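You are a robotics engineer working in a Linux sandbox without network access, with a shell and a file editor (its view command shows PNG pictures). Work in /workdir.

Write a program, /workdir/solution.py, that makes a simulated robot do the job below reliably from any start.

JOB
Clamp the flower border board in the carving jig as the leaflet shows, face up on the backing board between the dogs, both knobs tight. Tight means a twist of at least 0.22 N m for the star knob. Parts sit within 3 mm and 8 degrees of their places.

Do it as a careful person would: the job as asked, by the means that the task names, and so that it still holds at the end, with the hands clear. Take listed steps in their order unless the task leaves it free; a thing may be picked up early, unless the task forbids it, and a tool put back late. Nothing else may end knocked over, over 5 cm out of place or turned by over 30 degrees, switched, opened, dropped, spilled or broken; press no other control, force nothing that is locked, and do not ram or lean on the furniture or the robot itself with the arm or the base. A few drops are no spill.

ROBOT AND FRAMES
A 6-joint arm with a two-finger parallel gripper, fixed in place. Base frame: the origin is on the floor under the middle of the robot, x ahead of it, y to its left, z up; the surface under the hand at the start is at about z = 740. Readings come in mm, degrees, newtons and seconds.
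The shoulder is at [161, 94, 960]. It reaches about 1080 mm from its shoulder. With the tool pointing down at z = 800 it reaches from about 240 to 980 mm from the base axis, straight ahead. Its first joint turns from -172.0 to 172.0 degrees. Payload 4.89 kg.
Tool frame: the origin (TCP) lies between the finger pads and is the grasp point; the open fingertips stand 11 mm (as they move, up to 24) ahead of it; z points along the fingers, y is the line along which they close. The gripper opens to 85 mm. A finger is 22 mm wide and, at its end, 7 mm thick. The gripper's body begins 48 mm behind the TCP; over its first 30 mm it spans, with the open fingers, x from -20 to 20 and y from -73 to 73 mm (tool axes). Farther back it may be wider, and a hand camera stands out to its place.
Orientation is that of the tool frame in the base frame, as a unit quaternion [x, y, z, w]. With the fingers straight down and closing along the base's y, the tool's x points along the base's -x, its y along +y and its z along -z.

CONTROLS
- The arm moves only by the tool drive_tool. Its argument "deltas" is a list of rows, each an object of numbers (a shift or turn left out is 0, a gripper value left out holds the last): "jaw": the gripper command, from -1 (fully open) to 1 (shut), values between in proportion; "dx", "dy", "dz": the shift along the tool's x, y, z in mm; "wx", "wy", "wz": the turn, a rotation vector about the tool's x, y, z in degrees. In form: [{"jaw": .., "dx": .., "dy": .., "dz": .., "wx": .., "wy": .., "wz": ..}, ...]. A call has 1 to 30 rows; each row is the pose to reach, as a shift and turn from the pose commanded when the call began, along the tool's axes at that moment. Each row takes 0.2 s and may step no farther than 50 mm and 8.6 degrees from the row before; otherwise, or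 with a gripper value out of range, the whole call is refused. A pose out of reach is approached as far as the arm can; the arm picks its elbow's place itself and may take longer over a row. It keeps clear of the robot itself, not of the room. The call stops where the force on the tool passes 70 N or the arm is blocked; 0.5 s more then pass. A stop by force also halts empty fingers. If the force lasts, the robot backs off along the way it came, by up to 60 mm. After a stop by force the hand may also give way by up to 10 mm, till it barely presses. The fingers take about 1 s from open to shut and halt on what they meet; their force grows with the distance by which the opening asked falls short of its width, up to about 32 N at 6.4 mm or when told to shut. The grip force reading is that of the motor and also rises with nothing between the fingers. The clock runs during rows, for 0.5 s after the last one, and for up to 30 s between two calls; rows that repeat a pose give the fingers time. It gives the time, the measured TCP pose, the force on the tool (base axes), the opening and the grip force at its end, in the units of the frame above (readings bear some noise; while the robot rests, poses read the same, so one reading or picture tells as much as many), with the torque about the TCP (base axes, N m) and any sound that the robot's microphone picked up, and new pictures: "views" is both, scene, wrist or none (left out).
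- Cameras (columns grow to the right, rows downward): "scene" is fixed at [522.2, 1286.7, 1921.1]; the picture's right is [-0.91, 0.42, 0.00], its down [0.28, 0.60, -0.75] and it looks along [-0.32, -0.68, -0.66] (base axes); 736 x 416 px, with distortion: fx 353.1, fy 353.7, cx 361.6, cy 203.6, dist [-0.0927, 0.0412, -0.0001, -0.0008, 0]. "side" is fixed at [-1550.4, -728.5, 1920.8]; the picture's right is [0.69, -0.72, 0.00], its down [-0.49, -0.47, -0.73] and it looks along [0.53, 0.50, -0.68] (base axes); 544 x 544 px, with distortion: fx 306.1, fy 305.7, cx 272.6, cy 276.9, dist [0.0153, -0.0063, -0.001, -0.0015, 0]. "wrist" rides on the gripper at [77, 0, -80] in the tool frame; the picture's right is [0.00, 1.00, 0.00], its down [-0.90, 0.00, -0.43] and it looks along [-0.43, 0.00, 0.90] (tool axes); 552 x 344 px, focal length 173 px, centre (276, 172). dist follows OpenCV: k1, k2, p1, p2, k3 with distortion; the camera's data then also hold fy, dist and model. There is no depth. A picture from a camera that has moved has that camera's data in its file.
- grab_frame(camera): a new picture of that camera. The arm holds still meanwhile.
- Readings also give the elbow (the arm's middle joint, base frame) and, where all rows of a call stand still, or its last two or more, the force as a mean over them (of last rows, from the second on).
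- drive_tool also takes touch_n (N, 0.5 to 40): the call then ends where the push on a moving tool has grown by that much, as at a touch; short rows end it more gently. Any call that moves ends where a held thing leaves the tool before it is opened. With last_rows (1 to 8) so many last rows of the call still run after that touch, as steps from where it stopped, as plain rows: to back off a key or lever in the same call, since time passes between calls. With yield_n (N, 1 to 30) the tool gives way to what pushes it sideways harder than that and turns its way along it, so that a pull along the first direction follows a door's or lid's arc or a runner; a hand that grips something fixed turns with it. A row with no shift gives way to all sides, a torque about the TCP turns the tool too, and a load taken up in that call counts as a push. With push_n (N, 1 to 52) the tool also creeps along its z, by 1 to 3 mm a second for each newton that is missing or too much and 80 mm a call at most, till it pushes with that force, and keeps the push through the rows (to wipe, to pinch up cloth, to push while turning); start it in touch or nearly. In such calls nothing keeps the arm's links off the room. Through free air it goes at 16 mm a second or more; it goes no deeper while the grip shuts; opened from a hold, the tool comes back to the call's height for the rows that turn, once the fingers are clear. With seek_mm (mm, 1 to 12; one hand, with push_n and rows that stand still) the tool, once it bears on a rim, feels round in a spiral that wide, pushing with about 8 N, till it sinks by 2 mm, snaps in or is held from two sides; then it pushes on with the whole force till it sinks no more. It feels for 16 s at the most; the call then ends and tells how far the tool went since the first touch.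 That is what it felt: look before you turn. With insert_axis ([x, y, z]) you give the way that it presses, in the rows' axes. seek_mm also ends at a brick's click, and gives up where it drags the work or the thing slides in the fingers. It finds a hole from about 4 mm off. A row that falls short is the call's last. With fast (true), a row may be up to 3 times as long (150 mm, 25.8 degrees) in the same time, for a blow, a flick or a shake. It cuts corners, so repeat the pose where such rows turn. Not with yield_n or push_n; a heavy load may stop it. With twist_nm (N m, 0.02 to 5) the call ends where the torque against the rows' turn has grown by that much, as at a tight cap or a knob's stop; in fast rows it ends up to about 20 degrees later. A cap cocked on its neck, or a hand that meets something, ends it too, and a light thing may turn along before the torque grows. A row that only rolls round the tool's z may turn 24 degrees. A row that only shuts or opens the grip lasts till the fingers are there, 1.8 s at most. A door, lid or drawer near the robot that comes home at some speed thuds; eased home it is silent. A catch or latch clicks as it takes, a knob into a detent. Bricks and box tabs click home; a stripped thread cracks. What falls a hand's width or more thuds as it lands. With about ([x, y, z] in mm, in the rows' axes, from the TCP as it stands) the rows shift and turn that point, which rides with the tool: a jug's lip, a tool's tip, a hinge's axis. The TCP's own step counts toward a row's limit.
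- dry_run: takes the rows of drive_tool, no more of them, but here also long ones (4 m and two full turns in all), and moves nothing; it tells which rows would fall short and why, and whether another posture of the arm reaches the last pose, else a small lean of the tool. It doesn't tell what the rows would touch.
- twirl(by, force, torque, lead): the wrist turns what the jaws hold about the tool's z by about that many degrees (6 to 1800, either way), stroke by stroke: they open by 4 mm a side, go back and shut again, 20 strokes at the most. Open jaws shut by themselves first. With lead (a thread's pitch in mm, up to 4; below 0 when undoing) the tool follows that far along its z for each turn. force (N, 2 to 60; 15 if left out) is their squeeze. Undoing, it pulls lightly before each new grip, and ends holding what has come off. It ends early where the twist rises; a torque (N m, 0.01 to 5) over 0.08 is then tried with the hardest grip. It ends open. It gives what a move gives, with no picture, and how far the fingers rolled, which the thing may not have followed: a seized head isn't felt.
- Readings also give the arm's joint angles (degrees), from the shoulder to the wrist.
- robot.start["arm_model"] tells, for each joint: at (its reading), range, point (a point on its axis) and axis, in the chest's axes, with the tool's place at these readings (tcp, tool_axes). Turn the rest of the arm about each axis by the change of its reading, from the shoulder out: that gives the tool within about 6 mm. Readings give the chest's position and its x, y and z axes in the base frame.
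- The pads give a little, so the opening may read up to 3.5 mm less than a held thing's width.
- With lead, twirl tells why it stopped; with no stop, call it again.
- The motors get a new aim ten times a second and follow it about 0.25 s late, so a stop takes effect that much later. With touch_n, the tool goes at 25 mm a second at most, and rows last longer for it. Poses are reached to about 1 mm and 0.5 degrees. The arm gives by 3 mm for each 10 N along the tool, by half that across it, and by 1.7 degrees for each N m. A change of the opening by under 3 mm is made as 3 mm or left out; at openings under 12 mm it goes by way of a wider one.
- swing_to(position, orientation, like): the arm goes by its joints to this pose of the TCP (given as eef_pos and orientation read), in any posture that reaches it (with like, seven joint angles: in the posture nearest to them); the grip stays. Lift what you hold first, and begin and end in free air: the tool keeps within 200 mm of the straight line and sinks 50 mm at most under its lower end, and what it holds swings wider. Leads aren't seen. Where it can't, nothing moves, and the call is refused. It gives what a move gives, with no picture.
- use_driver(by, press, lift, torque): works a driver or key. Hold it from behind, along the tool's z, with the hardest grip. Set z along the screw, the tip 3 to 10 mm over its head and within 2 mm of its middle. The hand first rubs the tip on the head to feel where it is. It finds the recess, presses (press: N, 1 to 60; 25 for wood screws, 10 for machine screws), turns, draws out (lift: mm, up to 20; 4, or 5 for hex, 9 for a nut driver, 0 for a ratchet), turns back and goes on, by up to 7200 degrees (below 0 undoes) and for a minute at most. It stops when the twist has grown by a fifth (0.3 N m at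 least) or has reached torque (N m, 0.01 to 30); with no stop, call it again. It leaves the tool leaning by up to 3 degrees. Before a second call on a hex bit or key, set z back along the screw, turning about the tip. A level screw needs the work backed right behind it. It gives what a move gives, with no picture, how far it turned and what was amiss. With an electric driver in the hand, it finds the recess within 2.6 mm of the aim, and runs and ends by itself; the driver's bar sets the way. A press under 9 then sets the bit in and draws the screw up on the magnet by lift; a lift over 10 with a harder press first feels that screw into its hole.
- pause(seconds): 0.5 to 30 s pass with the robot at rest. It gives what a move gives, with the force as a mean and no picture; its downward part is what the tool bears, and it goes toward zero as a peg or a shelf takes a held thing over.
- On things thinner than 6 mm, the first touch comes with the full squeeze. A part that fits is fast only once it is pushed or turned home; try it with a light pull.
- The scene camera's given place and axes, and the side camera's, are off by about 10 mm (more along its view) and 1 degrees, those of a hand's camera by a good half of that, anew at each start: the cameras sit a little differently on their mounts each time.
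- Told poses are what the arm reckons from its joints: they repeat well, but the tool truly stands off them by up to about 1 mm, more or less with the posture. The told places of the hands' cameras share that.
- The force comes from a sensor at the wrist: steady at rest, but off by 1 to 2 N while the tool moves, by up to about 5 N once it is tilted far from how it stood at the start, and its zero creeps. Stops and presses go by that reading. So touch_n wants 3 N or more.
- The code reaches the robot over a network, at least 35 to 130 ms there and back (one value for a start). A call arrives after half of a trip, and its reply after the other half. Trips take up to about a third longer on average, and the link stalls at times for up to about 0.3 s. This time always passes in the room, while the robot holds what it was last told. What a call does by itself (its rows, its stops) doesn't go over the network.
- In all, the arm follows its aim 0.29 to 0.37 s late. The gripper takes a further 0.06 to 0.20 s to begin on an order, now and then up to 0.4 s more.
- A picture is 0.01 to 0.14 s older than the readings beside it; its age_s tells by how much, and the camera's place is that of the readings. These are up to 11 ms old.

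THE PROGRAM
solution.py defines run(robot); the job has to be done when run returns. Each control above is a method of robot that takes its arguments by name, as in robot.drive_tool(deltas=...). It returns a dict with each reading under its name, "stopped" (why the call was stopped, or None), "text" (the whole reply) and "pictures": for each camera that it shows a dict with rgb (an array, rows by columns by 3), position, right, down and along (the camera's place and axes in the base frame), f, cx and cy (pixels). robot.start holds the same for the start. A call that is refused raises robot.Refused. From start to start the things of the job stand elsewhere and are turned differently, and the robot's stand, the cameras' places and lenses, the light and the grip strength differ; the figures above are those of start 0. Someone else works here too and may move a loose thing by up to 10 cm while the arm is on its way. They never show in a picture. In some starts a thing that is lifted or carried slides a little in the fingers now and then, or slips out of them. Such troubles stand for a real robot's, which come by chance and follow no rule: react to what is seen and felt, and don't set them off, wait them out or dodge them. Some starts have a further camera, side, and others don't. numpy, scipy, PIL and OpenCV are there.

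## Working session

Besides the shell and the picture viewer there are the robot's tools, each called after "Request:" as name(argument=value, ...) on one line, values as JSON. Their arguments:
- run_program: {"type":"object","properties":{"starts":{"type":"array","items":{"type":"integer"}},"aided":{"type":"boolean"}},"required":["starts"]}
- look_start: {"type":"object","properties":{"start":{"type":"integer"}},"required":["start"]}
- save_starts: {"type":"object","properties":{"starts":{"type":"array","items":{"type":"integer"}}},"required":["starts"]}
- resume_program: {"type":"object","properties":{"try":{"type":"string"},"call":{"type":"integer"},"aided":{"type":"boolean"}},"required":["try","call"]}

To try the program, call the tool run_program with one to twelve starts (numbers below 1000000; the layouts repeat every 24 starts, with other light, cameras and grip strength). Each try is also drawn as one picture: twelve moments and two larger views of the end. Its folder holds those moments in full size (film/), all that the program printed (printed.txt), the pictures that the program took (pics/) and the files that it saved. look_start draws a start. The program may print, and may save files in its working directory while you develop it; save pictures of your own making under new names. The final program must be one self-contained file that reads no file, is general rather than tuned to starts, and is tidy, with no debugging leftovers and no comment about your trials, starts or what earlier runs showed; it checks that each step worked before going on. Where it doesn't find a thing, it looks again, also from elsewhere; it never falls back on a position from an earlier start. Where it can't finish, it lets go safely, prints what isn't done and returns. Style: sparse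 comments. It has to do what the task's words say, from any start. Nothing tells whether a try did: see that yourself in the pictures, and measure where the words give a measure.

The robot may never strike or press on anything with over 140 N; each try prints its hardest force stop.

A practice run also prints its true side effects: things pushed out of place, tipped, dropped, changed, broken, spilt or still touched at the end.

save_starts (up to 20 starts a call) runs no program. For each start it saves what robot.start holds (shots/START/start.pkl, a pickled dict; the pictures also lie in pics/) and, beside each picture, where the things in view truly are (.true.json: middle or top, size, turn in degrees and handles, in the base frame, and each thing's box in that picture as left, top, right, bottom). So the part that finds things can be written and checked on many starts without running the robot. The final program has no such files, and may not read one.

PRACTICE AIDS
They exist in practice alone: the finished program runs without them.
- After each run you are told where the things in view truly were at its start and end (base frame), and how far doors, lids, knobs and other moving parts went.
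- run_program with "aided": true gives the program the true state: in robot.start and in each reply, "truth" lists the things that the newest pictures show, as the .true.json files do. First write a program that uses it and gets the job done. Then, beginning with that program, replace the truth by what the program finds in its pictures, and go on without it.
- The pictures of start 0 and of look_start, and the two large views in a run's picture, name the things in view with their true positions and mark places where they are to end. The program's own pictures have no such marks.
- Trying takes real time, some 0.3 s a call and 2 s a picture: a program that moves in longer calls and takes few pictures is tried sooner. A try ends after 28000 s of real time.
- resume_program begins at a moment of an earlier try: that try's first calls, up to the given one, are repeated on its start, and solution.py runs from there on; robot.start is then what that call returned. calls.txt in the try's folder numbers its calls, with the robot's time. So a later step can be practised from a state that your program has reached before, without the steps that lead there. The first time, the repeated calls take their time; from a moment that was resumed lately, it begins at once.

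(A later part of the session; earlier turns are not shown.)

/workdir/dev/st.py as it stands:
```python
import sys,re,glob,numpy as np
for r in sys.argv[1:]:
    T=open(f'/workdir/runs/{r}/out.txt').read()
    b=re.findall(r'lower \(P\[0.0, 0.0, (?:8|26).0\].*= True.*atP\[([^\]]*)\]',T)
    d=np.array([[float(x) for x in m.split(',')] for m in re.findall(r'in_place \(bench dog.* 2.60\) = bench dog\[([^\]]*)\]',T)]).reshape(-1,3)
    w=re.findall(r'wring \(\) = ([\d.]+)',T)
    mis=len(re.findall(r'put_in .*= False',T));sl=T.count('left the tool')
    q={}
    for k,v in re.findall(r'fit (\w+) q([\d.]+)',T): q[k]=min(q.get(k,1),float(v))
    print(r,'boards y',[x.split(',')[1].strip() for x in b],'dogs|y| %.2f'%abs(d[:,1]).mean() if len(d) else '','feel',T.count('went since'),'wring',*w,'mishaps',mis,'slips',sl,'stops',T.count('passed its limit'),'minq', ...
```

Request:
run_program(starts=[200,201,202,203,204,205,206,207,208,209,210,211], aided=true)

```text
start 200: the program ran to its end; ended at 874 s after 406 calls; force stops 0; side effects: none; picture: runs/046_start200/film.png
truly, at the start (base frame, mm): pale backing board middle [786.0, -58.0, 748.0], turned 29.0 degrees; flower border board middle [556.0, -313.0, 750.0], turned -122.0 degrees; bench dog middle [906.0, -60.0, 771.0], turned 45.0 degrees; bench dog middle [944.0, -98.0, 771.0], turned 45.0 degrees; bench dog middle [982.0, -137.0, 771.0], turned 45.0 degrees; bench dog middle [1020.0, -175.0, 771.0], turned 45.0 degrees; clamp bar middle [656.0, -565.0, 748.0], turned -4.0 degrees; clamp bar middle [576.0, -450.0, 748.0], turned -62.0 degrees; star knob middle [622.0, -405.0, 751.0], turned 22.0 degrees; star knob middle [699.0, -467.0, 751.0], turned 158.0 degrees
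truly, at the end (base frame, mm): pale backing board middle [801.0, -264.0, 774.0], turned 45.0 degrees; flower border board middle [802.0, -264.0, 792.0], turned -135.0 degrees; bench dog middle [819.0, -189.0, 771.0], turned 45.0 degrees; bench dog middle [726.0, -282.0, 771.0], turned 45.0 degrees; bench dog middle [785.0, -340.0, 771.0], turned 46.0 degrees; bench dog middle [877.0, -248.0, 771.0], turned 75.0 degrees; clamp bar middle [718.0, -348.0, 810.0], turned 45.0 degrees; clamp bar middle [885.0, -181.0, 810.0], turned -135.0 degrees; star knob middle [718.0, -348.0, 829.0], turned 8.0 degrees; star knob middle [885.0, -181.0, 829.0], turned 130.0 degrees; short petal middle [480.0, -685.0, 748.0], turned -143.0 degrees; carving jig leaflet middle [974.0, -453.0, 873.0], turned -137.0 degrees; long petal middle [526.0, -731.0, 748.0], turned 57.0 degrees; short petal middle [572.0, -777.0, 748.0], turned -124.0 degrees; long petal middle [420.0, -745.0, 748.0], turned -137.0 degrees
The flower border board is clamped and both knobs are tight.

start 201: the program ran to its end; ended at 807 s after 358 calls; force stops 0; side effects: none; picture: runs/046_start201/film.png
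truly, at the start (base frame, mm): pale backing board middle [709.0, 86.0, 748.0], turned 58.0 degrees; flower border board middle [540.0, -107.0, 750.0], turned -148.0 degrees; bench dog middle [835.0, 81.0, 771.0], turned 45.0 degrees; bench dog middle [873.0, 43.0, 771.0], turned 45.0 degrees; bench dog middle [911.0, 5.0, 771.0], turned 45.0 degrees; bench dog middle [950.0, -33.0, 771.0], turned 45.0 degrees; clamp bar middle [503.0, -366.0, 748.0], turned -56.0 degrees; clamp bar middle [451.0, -264.0, 748.0], turned 137.0 degrees; star knob middle [556.0, -267.0, 751.0], turned 18.0 degrees; star knob middle [662.0, -344.0, 751.0], turned -54.0 degrees
truly, at the end (base frame, mm): pale backing board middle [732.0, -123.0, 774.0], turned 45.0 degrees; flower border board middle [731.0, -124.0, 792.0], turned -135.0 degrees; bench dog middle [748.0, -48.0, 771.0], turned 45.0 degrees; bench dog middle [656.0, -140.0, 771.0], turned 45.0 degrees; bench dog middle [714.0, -198.0, 771.0], turned 45.0 degrees; bench dog middle [806.0, -106.0, 771.0], turned 46.0 degrees; clamp bar middle [648.0, -207.0, 810.0], turned -135.0 degrees; clamp bar middle [815.0, -39.0, 810.0], turned -135.0 degrees; star knob middle [648.0, -206.0, 829.0], turned 22.0 degrees; star knob middle [815.0, -40.0, 829.0], turned -93.0 degrees; short petal middle [409.0, -544.0, 748.0], turned -143.0 degrees; long petal middle [455.0, -590.0, 748.0], turned 57.0 degrees; short petal middle [501.0, -636.0, 748.0], turned -124.0 degrees; long petal middle [349.0, -604.0, 748.0], turned -137.0 degrees
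The flower border board is clamped and both knobs are tight.

start 202: the program ran to its end; ended at 812 s after 351 calls; force stops 0; side effects: none; picture: runs/046_start202/film.png
truly, at the start (base frame, mm): pale backing board middle [381.0, -405.0, 748.0], turned -170.0 degrees; flower border board middle [102.0, -401.0, 750.0], turned -169.0 degrees; bench dog middle [498.0, -483.0, 771.0], turned 0.0 degrees; bench dog middle [498.0, -537.0, 771.0], turned 0.0 degrees; bench dog middle [498.0, -591.0, 771.0], turned 0.0 degrees; bench dog middle [498.0, -645.0, 771.0], turned 0.0 degrees; clamp bar middle [42.0, -508.0, 748.0], turned -44.0 degrees; clamp bar middle [303.0, -681.0, 748.0], turned 25.0 degrees; star knob middle [101.0, -605.0, 751.0], turned 74.0 degrees; star knob middle [28.0, -658.0, 751.0], turned -139.0 degrees; carving jig leaflet middle [220.0, -884.0, 873.0], turned 173.0 degrees
truly, at the end (base frame, mm): pale backing board middle [281.0, -553.0, 774.0], turned 180.0 degrees; flower border board middle [280.0, -554.0, 792.0], turned 180.0 degrees; bench dog middle [345.0, -513.0, 771.0], turned 0.0 degrees; bench dog middle [215.0, -513.0, 771.0], turned 0.0 degrees; bench dog middle [215.0, -595.0, 771.0], turned 0.0 degrees; bench dog middle [345.0, -595.0, 771.0], turned 0.0 degrees; clamp bar middle [162.0, -554.0, 810.0], turned 0.0 degrees; clamp bar middle [399.0, -554.0, 810.0], turned 0.0 degrees; star knob middle [398.0, -554.0, 829.0], turned 38.0 degrees; star knob middle [162.0, -554.0, 829.0], turned -141.0 degrees; short petal middle [-245.0, -624.0, 748.0], turned 172.0 degrees; long petal middle [-245.0, -689.0, 748.0], turned 12.0 degrees; carving jig leaflet middle [220.0, -884.0, 873.0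], turned 173.0 degrees; short petal middle [-245.0, -754.0, 748.0], turned -169.0 degrees; long petal middle [-330.0, -624.0, 748.0], turned 178.0 degrees
The flower border board is clamped and both knobs are tight.

start 203: the program ran to its end; ended at 891 s after 418 calls; force stops 0; side effects: none; picture: runs/046_start203/film.png
truly, at the start (base frame, mm): pale backing board middle [756.0, -21.0, 748.0], turned -124.0 degrees; flower border board middle [564.0, -199.0, 750.0], turned -133.0 degrees; bench dog middle [870.0, -25.0, 771.0], turned 45.0 degrees; bench dog middle [909.0, -63.0, 771.0], turned 45.0 degrees; bench dog middle [947.0, -101.0, 771.0], turned 45.0 degrees; bench dog middle [985.0, -139.0, 771.0], turned 45.0 degrees; clamp bar middle [796.0, -446.0, 748.0], turned -123.0 degrees; clamp bar middle [923.0, -288.0, 748.0], turned 30.0 degrees; star knob middle [628.0, -359.0, 751.0], turned -128.0 degrees; star knob middle [680.0, -470.0, 751.0], turned -112.0 degrees
truly, at the end (base frame, mm): pale backing board middle [767.0, -229.0, 774.0], turned -135.0 degrees; flower border board middle [767.0, -229.0, 792.0], turned -135.0 degrees; bench dog middle [783.0, -154.0, 771.0], turned 44.0 degrees; bench dog middle [691.0, -246.0, 771.0], turned 44.0 degrees; bench dog middle [750.0, -304.0, 771.0], turned 45.0 degrees; bench dog middle [842.0, -212.0, 771.0], turned 45.0 degrees; clamp bar middle [683.0, -313.0, 810.0], turned -135.0 degrees; clamp bar middle [850.0, -146.0, 810.0], turned 45.0 degrees; star knob middle [850.0, -146.0, 829.0], turned -170.0 degrees; star knob middle [683.0, -313.0, 829.0], turned -176.0 degrees; short petal middle [445.0, -650.0, 748.0], turned -143.0 degrees; long petal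 middle [491.0, -696.0, 748.0], turned 57.0 degrees; short petal middle [537.0, -742.0, 748.0], turned -124.0 degrees; carving jig leaflet middle [976.0, -481.0, 873.0], turned -134.0 degrees; long petal middle [385.0, -710.0, 748.0], turned -137.0 degrees
The flower border board is clamped and both knobs are tight.

start 204: the program ran to its end; ended at 897 s after 408 calls; force stops 0; side effects: none; picture: runs/046_start204/film.png
truly, at the start (base frame, mm): pale backing board middle [517.0, -26.0, 748.0], turned -137.0 degrees; flower border board middle [371.0, -207.0, 750.0], turned 86.0 degrees; bench dog middle [694.0, 10.0, 771.0], turned 45.0 degrees; bench dog middle [732.0, -28.0, 771.0], turned 45.0 degrees; bench dog middle [770.0, -66.0, 771.0], turned 45.0 degrees; bench dog middle [808.0, -104.0, 771.0], turned 45.0 degrees; clamp bar middle [554.0, -518.0, 748.0], turned -40.0 degrees; clamp bar middle [435.0, -436.0, 748.0], turned 177.0 degrees; star knob middle [459.0, -368.0, 751.0], turned 51.0 degrees; star knob middle [562.0, -410.0, 751.0], turned -15.0 degrees
truly, at the end (base frame, mm): pale backing board middle [590.0, -194.0, 774.0], turned -135.0 degrees; flower border board middle [591.0, -194.0, 792.0], turned -135.0 degrees; bench dog middle [606.0, -119.0, 771.0], turned 44.0 degrees; bench dog middle [515.0, -210.0, 771.0], turned 45.0 degrees; bench dog middle [573.0, -269.0, 771.0], turned 46.0 degrees; bench dog middle [665.0, -177.0, 771.0], turned 46.0 degrees; clamp bar middle [506.0, -277.0, 810.0], turned 45.0 degrees; clamp bar middle [673.0, -111.0, 810.0], turned -135.0 degrees; star knob middle [506.0, -277.0, 829.0], turned 8.0 degrees; star knob middle [673.0, -110.0, 829.0], turned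 -53.0 degrees; short petal middle [268.0, -615.0, 748.0], turned -143.0 degrees; long petal middle [314.0, -661.0, 748.0], turned 57.0 degrees; short petal middle [360.0, -706.0, 748.0], turned -124.0 degrees; carving jig leaflet middle [804.0, -379.0, 873.0], turned -135.0 degrees; long petal middle [208.0, -675.0, 748.0], turned -137.0 degrees
The flower border board is clamped and both knobs are tight.

start 205: the program ran to its end; ended at 814 s after 376 calls; force stops 0; side effects: none; picture: runs/046_start205/film.png
truly, at the start (base frame, mm): pale backing board middle [708.0, 85.0, 748.0], turned 65.0 degrees; flower border board middle [507.0, -110.0, 750.0], turned -143.0 degrees; bench dog middle [835.0, 81.0, 771.0], turned 45.0 degrees; bench dog middle [873.0, 43.0, 771.0], turned 45.0 degrees; bench dog middle [911.0, 5.0, 771.0], turned 45.0 degrees; bench dog middle [950.0, -33.0, 771.0], turned 45.0 degrees; clamp bar middle [520.0, -254.0, 748.0], turned -13.0 degrees; clamp bar middle [454.0, -362.0, 748.0], turned 162.0 degrees; star knob middle [583.0, -314.0, 751.0], turned 3.0 degrees; star knob middle [643.0, -364.0, 751.0], turned 17.0 degrees
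truly, at the end (base frame, mm): pale backing board middle [731.0, -123.0, 774.0], turned 45.0 degrees; flower border board middle [731.0, -123.0, 792.0], turned -135.0 degrees; bench dog middle [748.0, -48.0, 771.0], turned 45.0 degrees; bench dog middle [656.0, -140.0, 771.0], turned 45.0 degrees; bench dog middle [714.0, -198.0, 771.0], turned 44.0 degrees; bench dog middle [807.0, -106.0, 771.0], turned 45.0 degrees; clamp bar middle [815.0, -40.0, 810.0], turned 45.0 degrees; clamp bar middle [647.0, -206.0, 810.0], turned -135.0 degrees; star knob middle [815.0, -40.0, 829.0], turned -47.0 degrees; star knob middle [648.0, -207.0, 829.0], turned 8.0 degrees; short petal middle [409.0, -544.0, 748.0], turned -143.0 degrees; long petal middle [455.0, -590.0, 748.0], turned 57.0 degrees; carving jig leaflet middle [944.0, -309.0, 873.0], turned -132.0 degrees; long petal middle [349.0, -604.0, 748.0], turned -137.0 degrees
The flower border board is clamped and both knobs are tight.

start 206: the program ran to its end; ended at 883 s after 406 calls; force stops 0; side effects: none; picture: runs/046_start206/film.png
truly, at the start (base frame, mm): pale backing board middle [678.0, -66.0, 748.0], turned -134.0 degrees; flower border board middle [492.0, -282.0, 750.0], turned -111.0 degrees; bench dog middle [800.0, -95.0, 771.0], turned 45.0 degrees; bench dog middle [838.0, -134.0, 771.0], turned 45.0 degrees; bench dog middle [876.0, -172.0, 771.0], turned 45.0 degrees; bench dog middle [914.0, -210.0, 771.0], turned 45.0 degrees; clamp bar middle [680.0, -524.0, 748.0], turned 169.0 degrees; clamp bar middle [475.0, -526.0, 748.0], turned 91.0 degrees; star knob middle [541.0, -459.0, 751.0], turned 16.0 degrees; star knob middle [627.0, -609.0, 751.0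], turned 62.0 degrees
truly, at the end (base frame, mm): pale backing board middle [697.0, -300.0, 774.0], turned -135.0 degrees; flower border board middle [697.0, -300.0, 792.0], turned -135.0 degrees; bench dog middle [713.0, -224.0, 771.0], turned 45.0 degrees; bench dog middle [621.0, -316.0, 771.0], turned 45.0 degrees; bench dog middle [679.0, -375.0, 771.0], turned 47.0 degrees; bench dog middle [771.0, -283.0, 771.0], turned 45.0 degrees; clamp bar middle [779.0, -217.0, 810.0], turned -135.0 degrees; clamp bar middle [613.0, -384.0, 810.0], turned 45.0 degrees; star knob middle [779.0, -216.0, 829.0], turned 12.0 degrees; star knob middle [612.0, -383.0, 829.0], turned 9.0 degrees; short petal middle [374.0, -721.0, 748.0], turned -143.0 degrees; long petal middle [420.0, -767.0, 748.0], turned 57.0 degrees; short petal middle [466.0, -812.0, 748.0], turned -124.0 degrees; carving jig leaflet middle [916.0, -504.0, 873.0], turned -137.0 degrees; long petal middle [314.0, -781.0, 748.0], turned -137.0 degrees
The flower border board is clamped and both knobs are tight.

start 207: the program ran to its end; ended at 853 s after 386 calls; force stops 0; side effects: none; picture: runs/046_start207/film.png
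truly, at the start (base frame, mm): pale backing board middle [646.0, -115.0, 748.0], turned -154.0 degrees; flower border board middle [474.0, -318.0, 750.0], turned -138.0 degrees; bench dog middle [800.0, -95.0, 771.0], turned 45.0 degrees; bench dog middle [838.0, -134.0, 771.0], turned 45.0 degrees; bench dog middle [876.0, -172.0, 771.0], turned 45.0 degrees; bench dog middle [914.0, -210.0, 771.0], turned 45.0 degrees; clamp bar middle [768.0, -481.0, 748.0], turned -62.0 degrees; clamp bar middle [568.0, -676.0, 748.0], turned -115.0 degrees; star knob middle [502.0, -482.0, 751.0], turned -27.0 degrees; star knob middle [584.0, -529.0, 751.0], turned 14.0 degrees
truly, at the end (base frame, mm): pale backing board middle [695.0, -300.0, 774.0], turned -135.0 degrees; flower border board middle [696.0, -301.0, 792.0], turned -136.0 degrees; bench dog middle [712.0, -225.0, 771.0], turned 45.0 degrees; bench dog middle [620.0, -317.0, 771.0], turned 45.0 degrees; bench dog middle [679.0, -375.0, 771.0], turned 46.0 degrees; bench dog middle [771.0, -283.0, 771.0], turned 53.0 degrees; clamp bar middle [780.0, -217.0, 810.0], turned -135.0 degrees; clamp bar middle [611.0, -383.0, 810.0], turned -133.0 degrees; star knob middle [612.0, -383.0, 829.0], turned -45.0 degrees; star knob middle [779.0, -216.0, 829.0], turned -48.0 degrees; short petal middle [374.0, -721.0, 748.0], turned -143.0 degrees; long petal middle [420.0, -767.0, 748.0], turned 57.0 degrees; short petal middle [466.0, -812.0, 748.0], turned -124.0 degrees; carving jig leaflet middle [895.0, -588.0, 873.0], turned -139.0 degrees; long petal middle [314.0, -781.0, 748.0], turned -137.0 degrees
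The flower border board is clamped and both knobs are tight.

start 208: the program ran to its end; ended at 1133 s after 530 calls; force stops 0; side effects: none; picture: runs/046_start208/film.png
truly, at the start (base frame, mm): pale backing board middle [699.0, -36.0, 748.0], turned 48.0 degrees; flower border board middle [516.0, -258.0, 750.0], turned -137.0 degrees; bench dog middle [835.0, -60.0, 771.0], turned 45.0 degrees; bench dog middle [873.0, -98.0, 771.0], turned 45.0 degrees; bench dog middle [911.0, -137.0, 771.0], turned 45.0 degrees; bench dog middle [950.0, -175.0, 771.0], turned 45.0 degrees; clamp bar middle [520.0, -367.0, 748.0], turned -135.0 degrees; clamp bar middle [451.0, -472.0, 748.0], turned 104.0 degrees; star knob middle [552.0, -433.0, 751.0], turned 25.0 degrees; star knob middle [616.0, -504.0, 751.0], turned -174.0 degrees
truly, at the end (base frame, mm): pale backing board middle [732.0, -265.0, 774.0], turned 45.0 degrees; flower border board middle [731.0, -265.0, 792.0], turned -135.0 degrees; bench dog middle [748.0, -189.0, 771.0], turned 45.0 degrees; bench dog middle [656.0, -281.0, 771.0], turned 45.0 degrees; bench dog middle [714.0, -340.0, 771.0], turned 44.0 degrees; bench dog middle [806.0, -248.0, 771.0], turned 45.0 degrees; clamp bar middle [815.0, -181.0, 810.0], turned -135.0 degrees; clamp bar middle [647.0, -348.0, 810.0], turned 45.0 degrees; star knob middle [648.0, -348.0, 829.0], turned -44.0 degrees; star knob middle [815.0, -181.0, 829.0], turned 136.0 degrees; carving jig leaflet middle [950.0, -499.0, 873.0], turned -149.0 degrees
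The flower border board is clamped and both knobs are tight.

start 209: the program ran to its end; ended at 1815 s after 885 calls; force stops 0; side effects: none; picture: runs/046_start209/film.png
truly, at the start (base frame, mm): pale backing board middle [694.0, 20.0, 748.0], turned -123.0 degrees; flower border board middle [530.0, -217.0, 750.0], turned -131.0 degrees; bench dog middle [835.0, 11.0, 771.0], turned 45.0 degrees; bench dog middle [873.0, -28.0, 771.0], turned 45.0 degrees; bench dog middle [911.0, -66.0, 771.0], turned 45.0 degrees; bench dog middle [950.0, -104.0, 771.0], turned 45.0 degrees; clamp bar middle [473.0, -403.0, 748.0], turned -43.0 degrees; clamp bar middle [819.0, -313.0, 748.0], turned -154.0 degrees; star knob middle [573.0, -327.0, 751.0], turned 28.0 degrees; star knob middle [644.0, -365.0, 751.0], turned 65.0 degrees
truly, at the end (base frame, mm): pale backing board middle [731.0, -194.0, 774.0], turned -135.0 degrees; flower border board middle [731.0, -194.0, 792.0], turned -135.0 degrees; bench dog middle [656.0, -210.0, 771.0], turned 45.0 degrees; bench dog middle [806.0, -177.0, 771.0], turned 10.0 degrees; bench dog middle [748.0, -118.0, 771.0], turned 45.0 degrees; bench dog middle [715.0, -269.0, 771.0], turned 45.0 degrees; clamp bar middle [648.0, -277.0, 810.0], turned 45.0 degrees; clamp bar middle [815.0, -111.0, 810.0], turned -135.0 degrees; star knob middle [648.0, -277.0, 829.0], turned 7.0 degrees; star knob middle [815.0, -110.0, 829.0], turned 7.0 degrees; short petal middle [409.0, -614.0, 748.0], turned -143.0 degrees; long petal middle [455.0, -660.0, 748.0], turned 57.0 degrees; short petal middle [501.0, -706.0, 748.0], turned -124.0 degrees; long petal middle [349.0, -675.0, 748.0], turned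 -137.0 degrees
The flower border board is clamped and both knobs are tight.

start 210: the program ran to its end; ended at 810 s after 378 calls; force stops 0; side effects: none; picture: runs/046_start210/film.png
truly, at the start (base frame, mm): pale backing board middle [604.0, 76.0, 748.0], turned -139.0 degrees; flower border board middle [450.0, -121.0, 750.0], turned -112.0 degrees; bench dog middle [764.0, 81.0, 771.0], turned 45.0 degrees; bench dog middle [803.0, 43.0, 771.0], turned 45.0 degrees; bench dog middle [841.0, 5.0, 771.0], turned 45.0 degrees; bench dog middle [879.0, -33.0, 771.0], turned 45.0 degrees; clamp bar middle [398.0, -406.0, 748.0], turned -83.0 degrees; clamp bar middle [354.0, -266.0, 748.0], turned -101.0 degrees; star knob middle [556.0, -360.0, 751.0], turned 23.0 degrees; star knob middle [637.0, -331.0, 751.0], turned 174.0 degrees; short petal middle [339.0, -544.0, 748.0], turned -143.0 degrees
truly, at the end (base frame, mm): pale backing board middle [660.0, -123.0, 774.0], turned -135.0 degrees; flower border board middle [661.0, -122.0, 792.0], turned -135.0 degrees; bench dog middle [677.0, -48.0, 771.0], turned 46.0 degrees; bench dog middle [585.0, -140.0, 771.0], turned 45.0 degrees; bench dog middle [643.0, -198.0, 771.0], turned 46.0 degrees; bench dog middle [736.0, -106.0, 771.0], turned 45.0 degrees; clamp bar middle [577.0, -206.0, 810.0], turned -135.0 degrees; clamp bar middle [744.0, -40.0, 810.0], turned -135.0 degrees; star knob middle [577.0, -206.0, 829.0], turned 3.0 degrees; star knob middle [744.0, -40.0, 829.0], turned 130.0 degrees; short petal middle [339.0, -544.0, 748.0], turned -143.0 degrees; long petal middle [385.0, -590.0, 748.0], turned 57.0 degrees; carving jig leaflet middle [851.0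, -348.0, 873.0], turned -142.0 degrees; short petal middle [431.0, -636.0, 748.0], turned -124.0 degrees; long petal middle [279.0, -604.0, 748.0], turned -137.0 degrees
The flower border board is clamped and both knobs are tight.

start 211: the program ran to its end; ended at 934 s after 427 calls; force stops 0; side effects: none; picture: runs/046_start211/film.png
truly, at the start (base frame, mm): pale backing board middle [507.0, 446.0, 748.0], turned -96.0 degrees; flower border board middle [512.0, 177.0, 750.0], turned -84.0 degrees; bench dog middle [583.0, 548.0, 771.0], turned 90.0 degrees; bench dog middle [637.0, 548.0, 771.0], turned 90.0 degrees; bench dog middle [691.0, 548.0, 771.0], turned 90.0 degrees; bench dog middle [745.0, 548.0, 771.0], turned 90.0 degrees; clamp bar middle [734.0, 76.0, 748.0], turned 131.0 degrees; clamp bar middle [582.0, -21.0, 748.0], turned 164.0 degrees; star knob middle [647.0, 149.0, 751.0], turned 88.0 degrees; star knob middle [810.0, 136.0, 751.0], turned -96.0 degrees; carving jig leaflet middle [971.0, 249.0, 873.0], turned -91.0 degrees
truly, at the end (base frame, mm): pale backing board middle [654.0, 330.0, 774.0], turned -90.0 degrees; flower border board middle [654.0, 330.0, 792.0], turned -90.0 degrees; bench dog middle [613.0, 395.0, 771.0], turned 90.0 degrees; bench dog middle [613.0, 265.0, 771.0], turned 90.0 degrees; bench dog middle [695.0, 265.0, 771.0], turned 90.0 degrees; bench dog middle [695.0, 395.0, 771.0], turned 90.0 degrees; clamp bar middle [654.0, 449.0, 810.0], turned 90.0 degrees; clamp bar middle [654.0, 213.0, 810.0], turned 90.0 degrees; star knob middle [654.0, 448.0, 829.0], turned 56.0 degrees; star knob middle [654.0, 212.0, 829.0], turned -126.0 degrees; short petal middle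 [724.0, -195.0, 748.0], turned -98.0 degrees; long petal middle [789.0, -195.0, 748.0], turned 102.0 degrees; carving jig leaflet middle [971.0, 249.0, 873.0], turned -91.0 degrees; short petal middle [854.0, -195.0, 748.0], turned -79.0 degrees; long petal middle [724.0, -280.0, 748.0], turned -92.0 degrees
The flower border board is clamped and both knobs are tight.
```

```bash
cd /workdir; cp -r src src_bak5; python dev/st.py 046_start{200,201,202,203,204,205,206,207,208,209,210,211} | cut -d' ' -f1,6- | sed 's/dogs|y| //'; python dev/ev.py 046_start208 046_start209 | grep -v -E 'wring|find_on|tighten|  line' | cut -c1-135 | head -90
```

```text
046_start200 40.69 feel 0 wring 0.43 0.41 mishaps 1 slips 0 stops 0 minq reach 0.00 check 0.70 in_pl 0.73
046_start201 41.02 feel 0 wring 0.39 0.42 mishaps 1 slips 0 stops 0 minq reach 0.00 check 0.81 in_pl 0.78
046_start202 40.85 feel 2 wring 0.43 0.37 mishaps 0 slips 0 stops 0 minq reach 0.87 check 0.61 in_pl 0.74
046_start203 40.98 feel 0 wring 0.38 0.45 mishaps 0 slips 0 stops 0 minq reach 0.87 check 0.79 in_pl 0.75
046_start204 41.06 feel 4 wring 0.44 0.40 mishaps 1 slips 0 stops 0 minq reach 0.33 check 0.79 in_pl 0.80
046_start205 40.83 feel 0 wring 0.39 0.36 mishaps 0 slips 0 stops 0 minq reach 0.92 check 0.80 in_pl 0.79
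046_start206 40.97 feel 2 wring 0.39 0.42 mishaps 0 slips 0 stops 0 minq reach 0.89 check 0.78 in_pl 0.77
046_start207 40.72 feel 3 wring 0.39 0.38 mishaps 1 slips 1 stops 0 minq reach 0.90 check 0.68 in_pl 0.81
046_start208 40.83 feel 1 wring 0.37 0.37 mishaps 4 slips 2 stops 0 minq reach 0.00 check 0.69 in_pl 0.47
046_start209 41.01 feel 2 wring 0.40 0.39 mishaps 7 slips 0 stops 0 minq reach 0.49 check 0.11 in_pl 0.55
046_start210 41.00 feel 1 wring 0.40 0.41 mishaps 0 slips 0 stops 0 minq reach 0.81 check 0.68 in_pl 0.74
046_start211 40.82 feel 2 wring 0.40 0.39 mishaps 0 slips 0 stops 0 minq reach 0.88 check 0.42 in_pl 0.77
== 046_start208
35 t69 L14 lower True w24.2 atP[-65.4,41.1,4.6] tilt0 q0.87
54 t92 L20 lower True w24.2 atP[64.9,41.5,5.2] tilt-0 q0.91
73 t116 L26 lower True w24.2 atP[-65.4,-40.6,4.9] tilt0 q0.83
92 t138 L32 lower True w24.2 atP[64.8,-41.4,4.9] tilt-12 q0.85
121 t175 L43 lower True w56.2 atP[-0,-0.6,8] tilt0
149 t213 L54 lower True w56.2 atP[-0.1,0.1,25.7] tilt-0
173 t254 L62 lower False w0.0 atP[-222.2,77.9,87.6] tilt0
196 t294 L71 survey
196 t294 L71 choose (bar[-220.6,60.7,-18]y9t0 G[0,0,18.4]w28/44 P[118,0,44] True)
204 t310 L73 pick True w28.1 tilt-0 q0.86 q0.98
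211 t319 L76 lower True w28.1 atP[118.6,-0.4,43.8] tilt-0 q0.76
218 t327 L79 pick False w44.1 tilt0 q0.94 q0.00
240 t367 L88 survey
240 t367 L88 choose (bar[-288.8,109.2,-18]y59t0 G[0,0,18.4]w28/44 P[-118,0,44] True)
247 t380 L90 pick True w28.1 tilt-0 q0.98 q0.97
254 t389 L93 lower True w28.1 atP[-118.3,0.2,46] tilt0 q0.83
276 t423 L101 lower False w0.0 atP[-245.3,8.1,110.4] tilt0
305 t481 L113 survey knob[-247.3,-55.2,-15]y40t180
305 t481 L113 choose (knob[-251.9,-93.3,-15]y25t0 G[0,0,18.8]w34.4/50.4 P[118,0,70] True)
312 t494 L115 pick True w34.3 tilt-0 q0.96 q0.95
319 t504 L118 lower True w34.3 atP[118.4,0.1,70.6] tilt-0 q0.97
388 t747 L120 choose (knob[-247.3,-55.2,-15]y40t180 G[4.1,-0,19.2]w40/56 P[-340,160,-6.6] False)
396 t764 L122 pick True w39.8 tilt-30 q0.82 q0.83
402 t772 L124 lower True w39.8 atP[-340.5,159.9,-7.9] tilt61 q0.70
434 t839 L136 survey knob[-341.2,159.7,-6.6]y-135t90
434 t839 L136 choose (knob[-341.2,159.7,-6.6]y-135t90 G[0.7,-0,19.3]w40/56 P[-118,0,70] True)
441 t853 L138 pick True w39.8 tilt28 q0.76 q0.75
449 t868 L141 lower True w39.8 atP[-116.9,2.1,69.5] tilt-63 q0.69
530 t1132 L148 survey

== 046_start209
65 t129 L27 lower True w23.9 atP[-65.1,40.6,3.5] tilt1 q0.40
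85 t156 L33 lower True w23.9 atP[65,41.4,4.9] tilt0 q0.53
104 t178 L39 lower True w23.9 atP[-65.3,-41.1,4.5] tilt-11 q0.72
121 t207 L44 lower False w23.6 atP[-340.5,159.1,9] tilt1 q0.21
126 t212 L46 lower False w23.6 atP[-340.2,160.2,8.8] tilt1 q0.16
131 t216 L48 lower False w23.6 atP[-339.5,159.9,8.7] tilt1 q0.27
136 t221 L50 lower False w23.6 atP[-339.3,159.6,8.6] tilt1 q0.14
166 t281 L62 survey
166 t281 L62 choose (dog[-339.1,160.4,-1]y0t0 G[0,0,25.6]w24/40 P[65,-41,5] True)
174 t295 L64 pick True w23.6 tilt-0 q1.00 q0.97
181 t305 L67 lower True w23.6 atP[65,-41.2,4.7] tilt-0 q0.72
233 t386 L88 lower True w56.1 atP[0.2,-0.1,7.9] tilt0
278 t454 L106 lower True w56.1 atP[0.1,-0,26.2] tilt0
309 t499 L118 lower True w27.9 atP[118.2,-0.2,43.8] tilt0 q0.98
326 t521 L124 lower True w27.9 atP[-118.1,-0.2,45.3] tilt-0 q0.85
349 t569 L132 lower True w34.4 atP[117.5,0.3,70.3] tilt-12 q0.83
445 t832 L134 choose (knob[-205.6,17.4,-15]y42t0 G[0,0,18.8]w34.4/50.4 P[-118,0,70] True)
452 t844 L136 pick True w34.4 tilt0 q0.89 q0.93
459 t851 L139 lower True w34.4 atP[-118.5,-0.3,70.7] tilt0 q0.98
548 t1111 L146 in_place None q0.63 q0.55
571 t1160 L156 survey
571 t1160 L156 choose None
598 t1215 L168 survey
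598 t1215 L168 choose None
632 t1285 L183 survey
632 t1285 L183 choose None
659 t1342 L195 survey dog[66,-44.5,15.6]y0t167
659 t1342 L195 choose (dog[66,-44.5,15.6]y0t167 G[2.3,-0,11.9]w24/40 P[-340,160,-1] False)  cpu58
666 t1381 L197 pick True w23.6 tilt-0 q0.57 q0.62
671 t1392 L199 lower False w23.6 atP[-340,159.7,11.8] tilt13 q0.62
676 t1396 L201 lower False w23.6 atP[-340.8,160,11.5] tilt14 q0.62
681 t1401 L203 lower False w23.6 atP[-340,159,11.3] tilt13 q0.60
686 t1405 L205 lower False w23.6 atP[-339.9,160.5,11.2] tilt14 q0.66
709 t1450 L214 survey dog[-339.2,131.2,-14]y-90t90
709 t1450 L214 choose (dog[-339.2,131.2,-14]y-90t90 G[3.3,0,25.2]w24/40 P[-340,160,-1] False)  cpu20
716 t1483 L216 pick True w23.6 tilt40 q0.91 q0.89
721 t1491 L218 lower True w23.6 atP[-340.6,159.4,-0.6] tilt-50 q0.31
751 t1550 L230 survey
751 t1550 L230 choose (dog[-340.3,159.9,-1]y0t0 G[-5,0,25.6]w24/40 P[65,-41,5] True)
759 t1565 L232 pick True w23.9 tilt0 q0.99 q0.95
767 t1579 L235 lower True w23.9 atP[65,-41.2,4.9] tilt-0 q0.81
821 t1710 L255 lower False w23.9 atP[-339.9,159,11.9] tilt4 q0.11
826 t1715 L257 lower False w23.9 atP[-340.1,158.9,11.5] tilt4 q0.12
831 t1720 L259 lower False w23.9 atP[-339.8,159.6,11.3] tilt4 q0.12
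836 t1724 L261 lower False w23.9 atP[-340.7,159.9,11.2] tilt4 q0.12
859 t1769 L270 survey
859 t1769 L270 choose (dog[-340.9,165,-1]y0t0 G[-5,0,25.6]w24/40 P[65,-41,5] True)
867 t1785 L272 pick True w23.9 tilt-0 q0.99 q0.95
875 t1799 L275 lower True w23.9 atP[64.7,-41,5.1] tilt-0 q0.67
```

```bash
cd /workdir; ls; wc -l src/*.py; cat mk.sh; ls runs 2>/dev/null | tail -20
```

```text
dev
final.py
mk.sh
pics
runs
shots
solution.py
src
src_bak1
src_bak2
src_bak3
src_bak4
src_bak5
start0
v
   99 src/a_head.py
  217 src/b_view.py
  169 src/c_arm.py
  179 src/d_model.py
  223 src/e_see.py
  487 src/f_job.py
 1374 total
cd /workdir; cat src/[a-f]_*.py > final.py
case "$1" in final) cp final.py solution.py;; drop) cat final.py dev/wrap.py dev/drop.py > solution.py;; *) cat final.py dev/wrap.py > solution.py;; esac
python -c "import solution"
041_start14
041_start15
041_start16
041_start17
042_start15
043_start15
044_start14
045_start16
046_start200
046_start201
046_start202
046_start203
046_start204
046_start205
046_start206
046_start207
046_start208
046_start209
046_start210
046_start211
```

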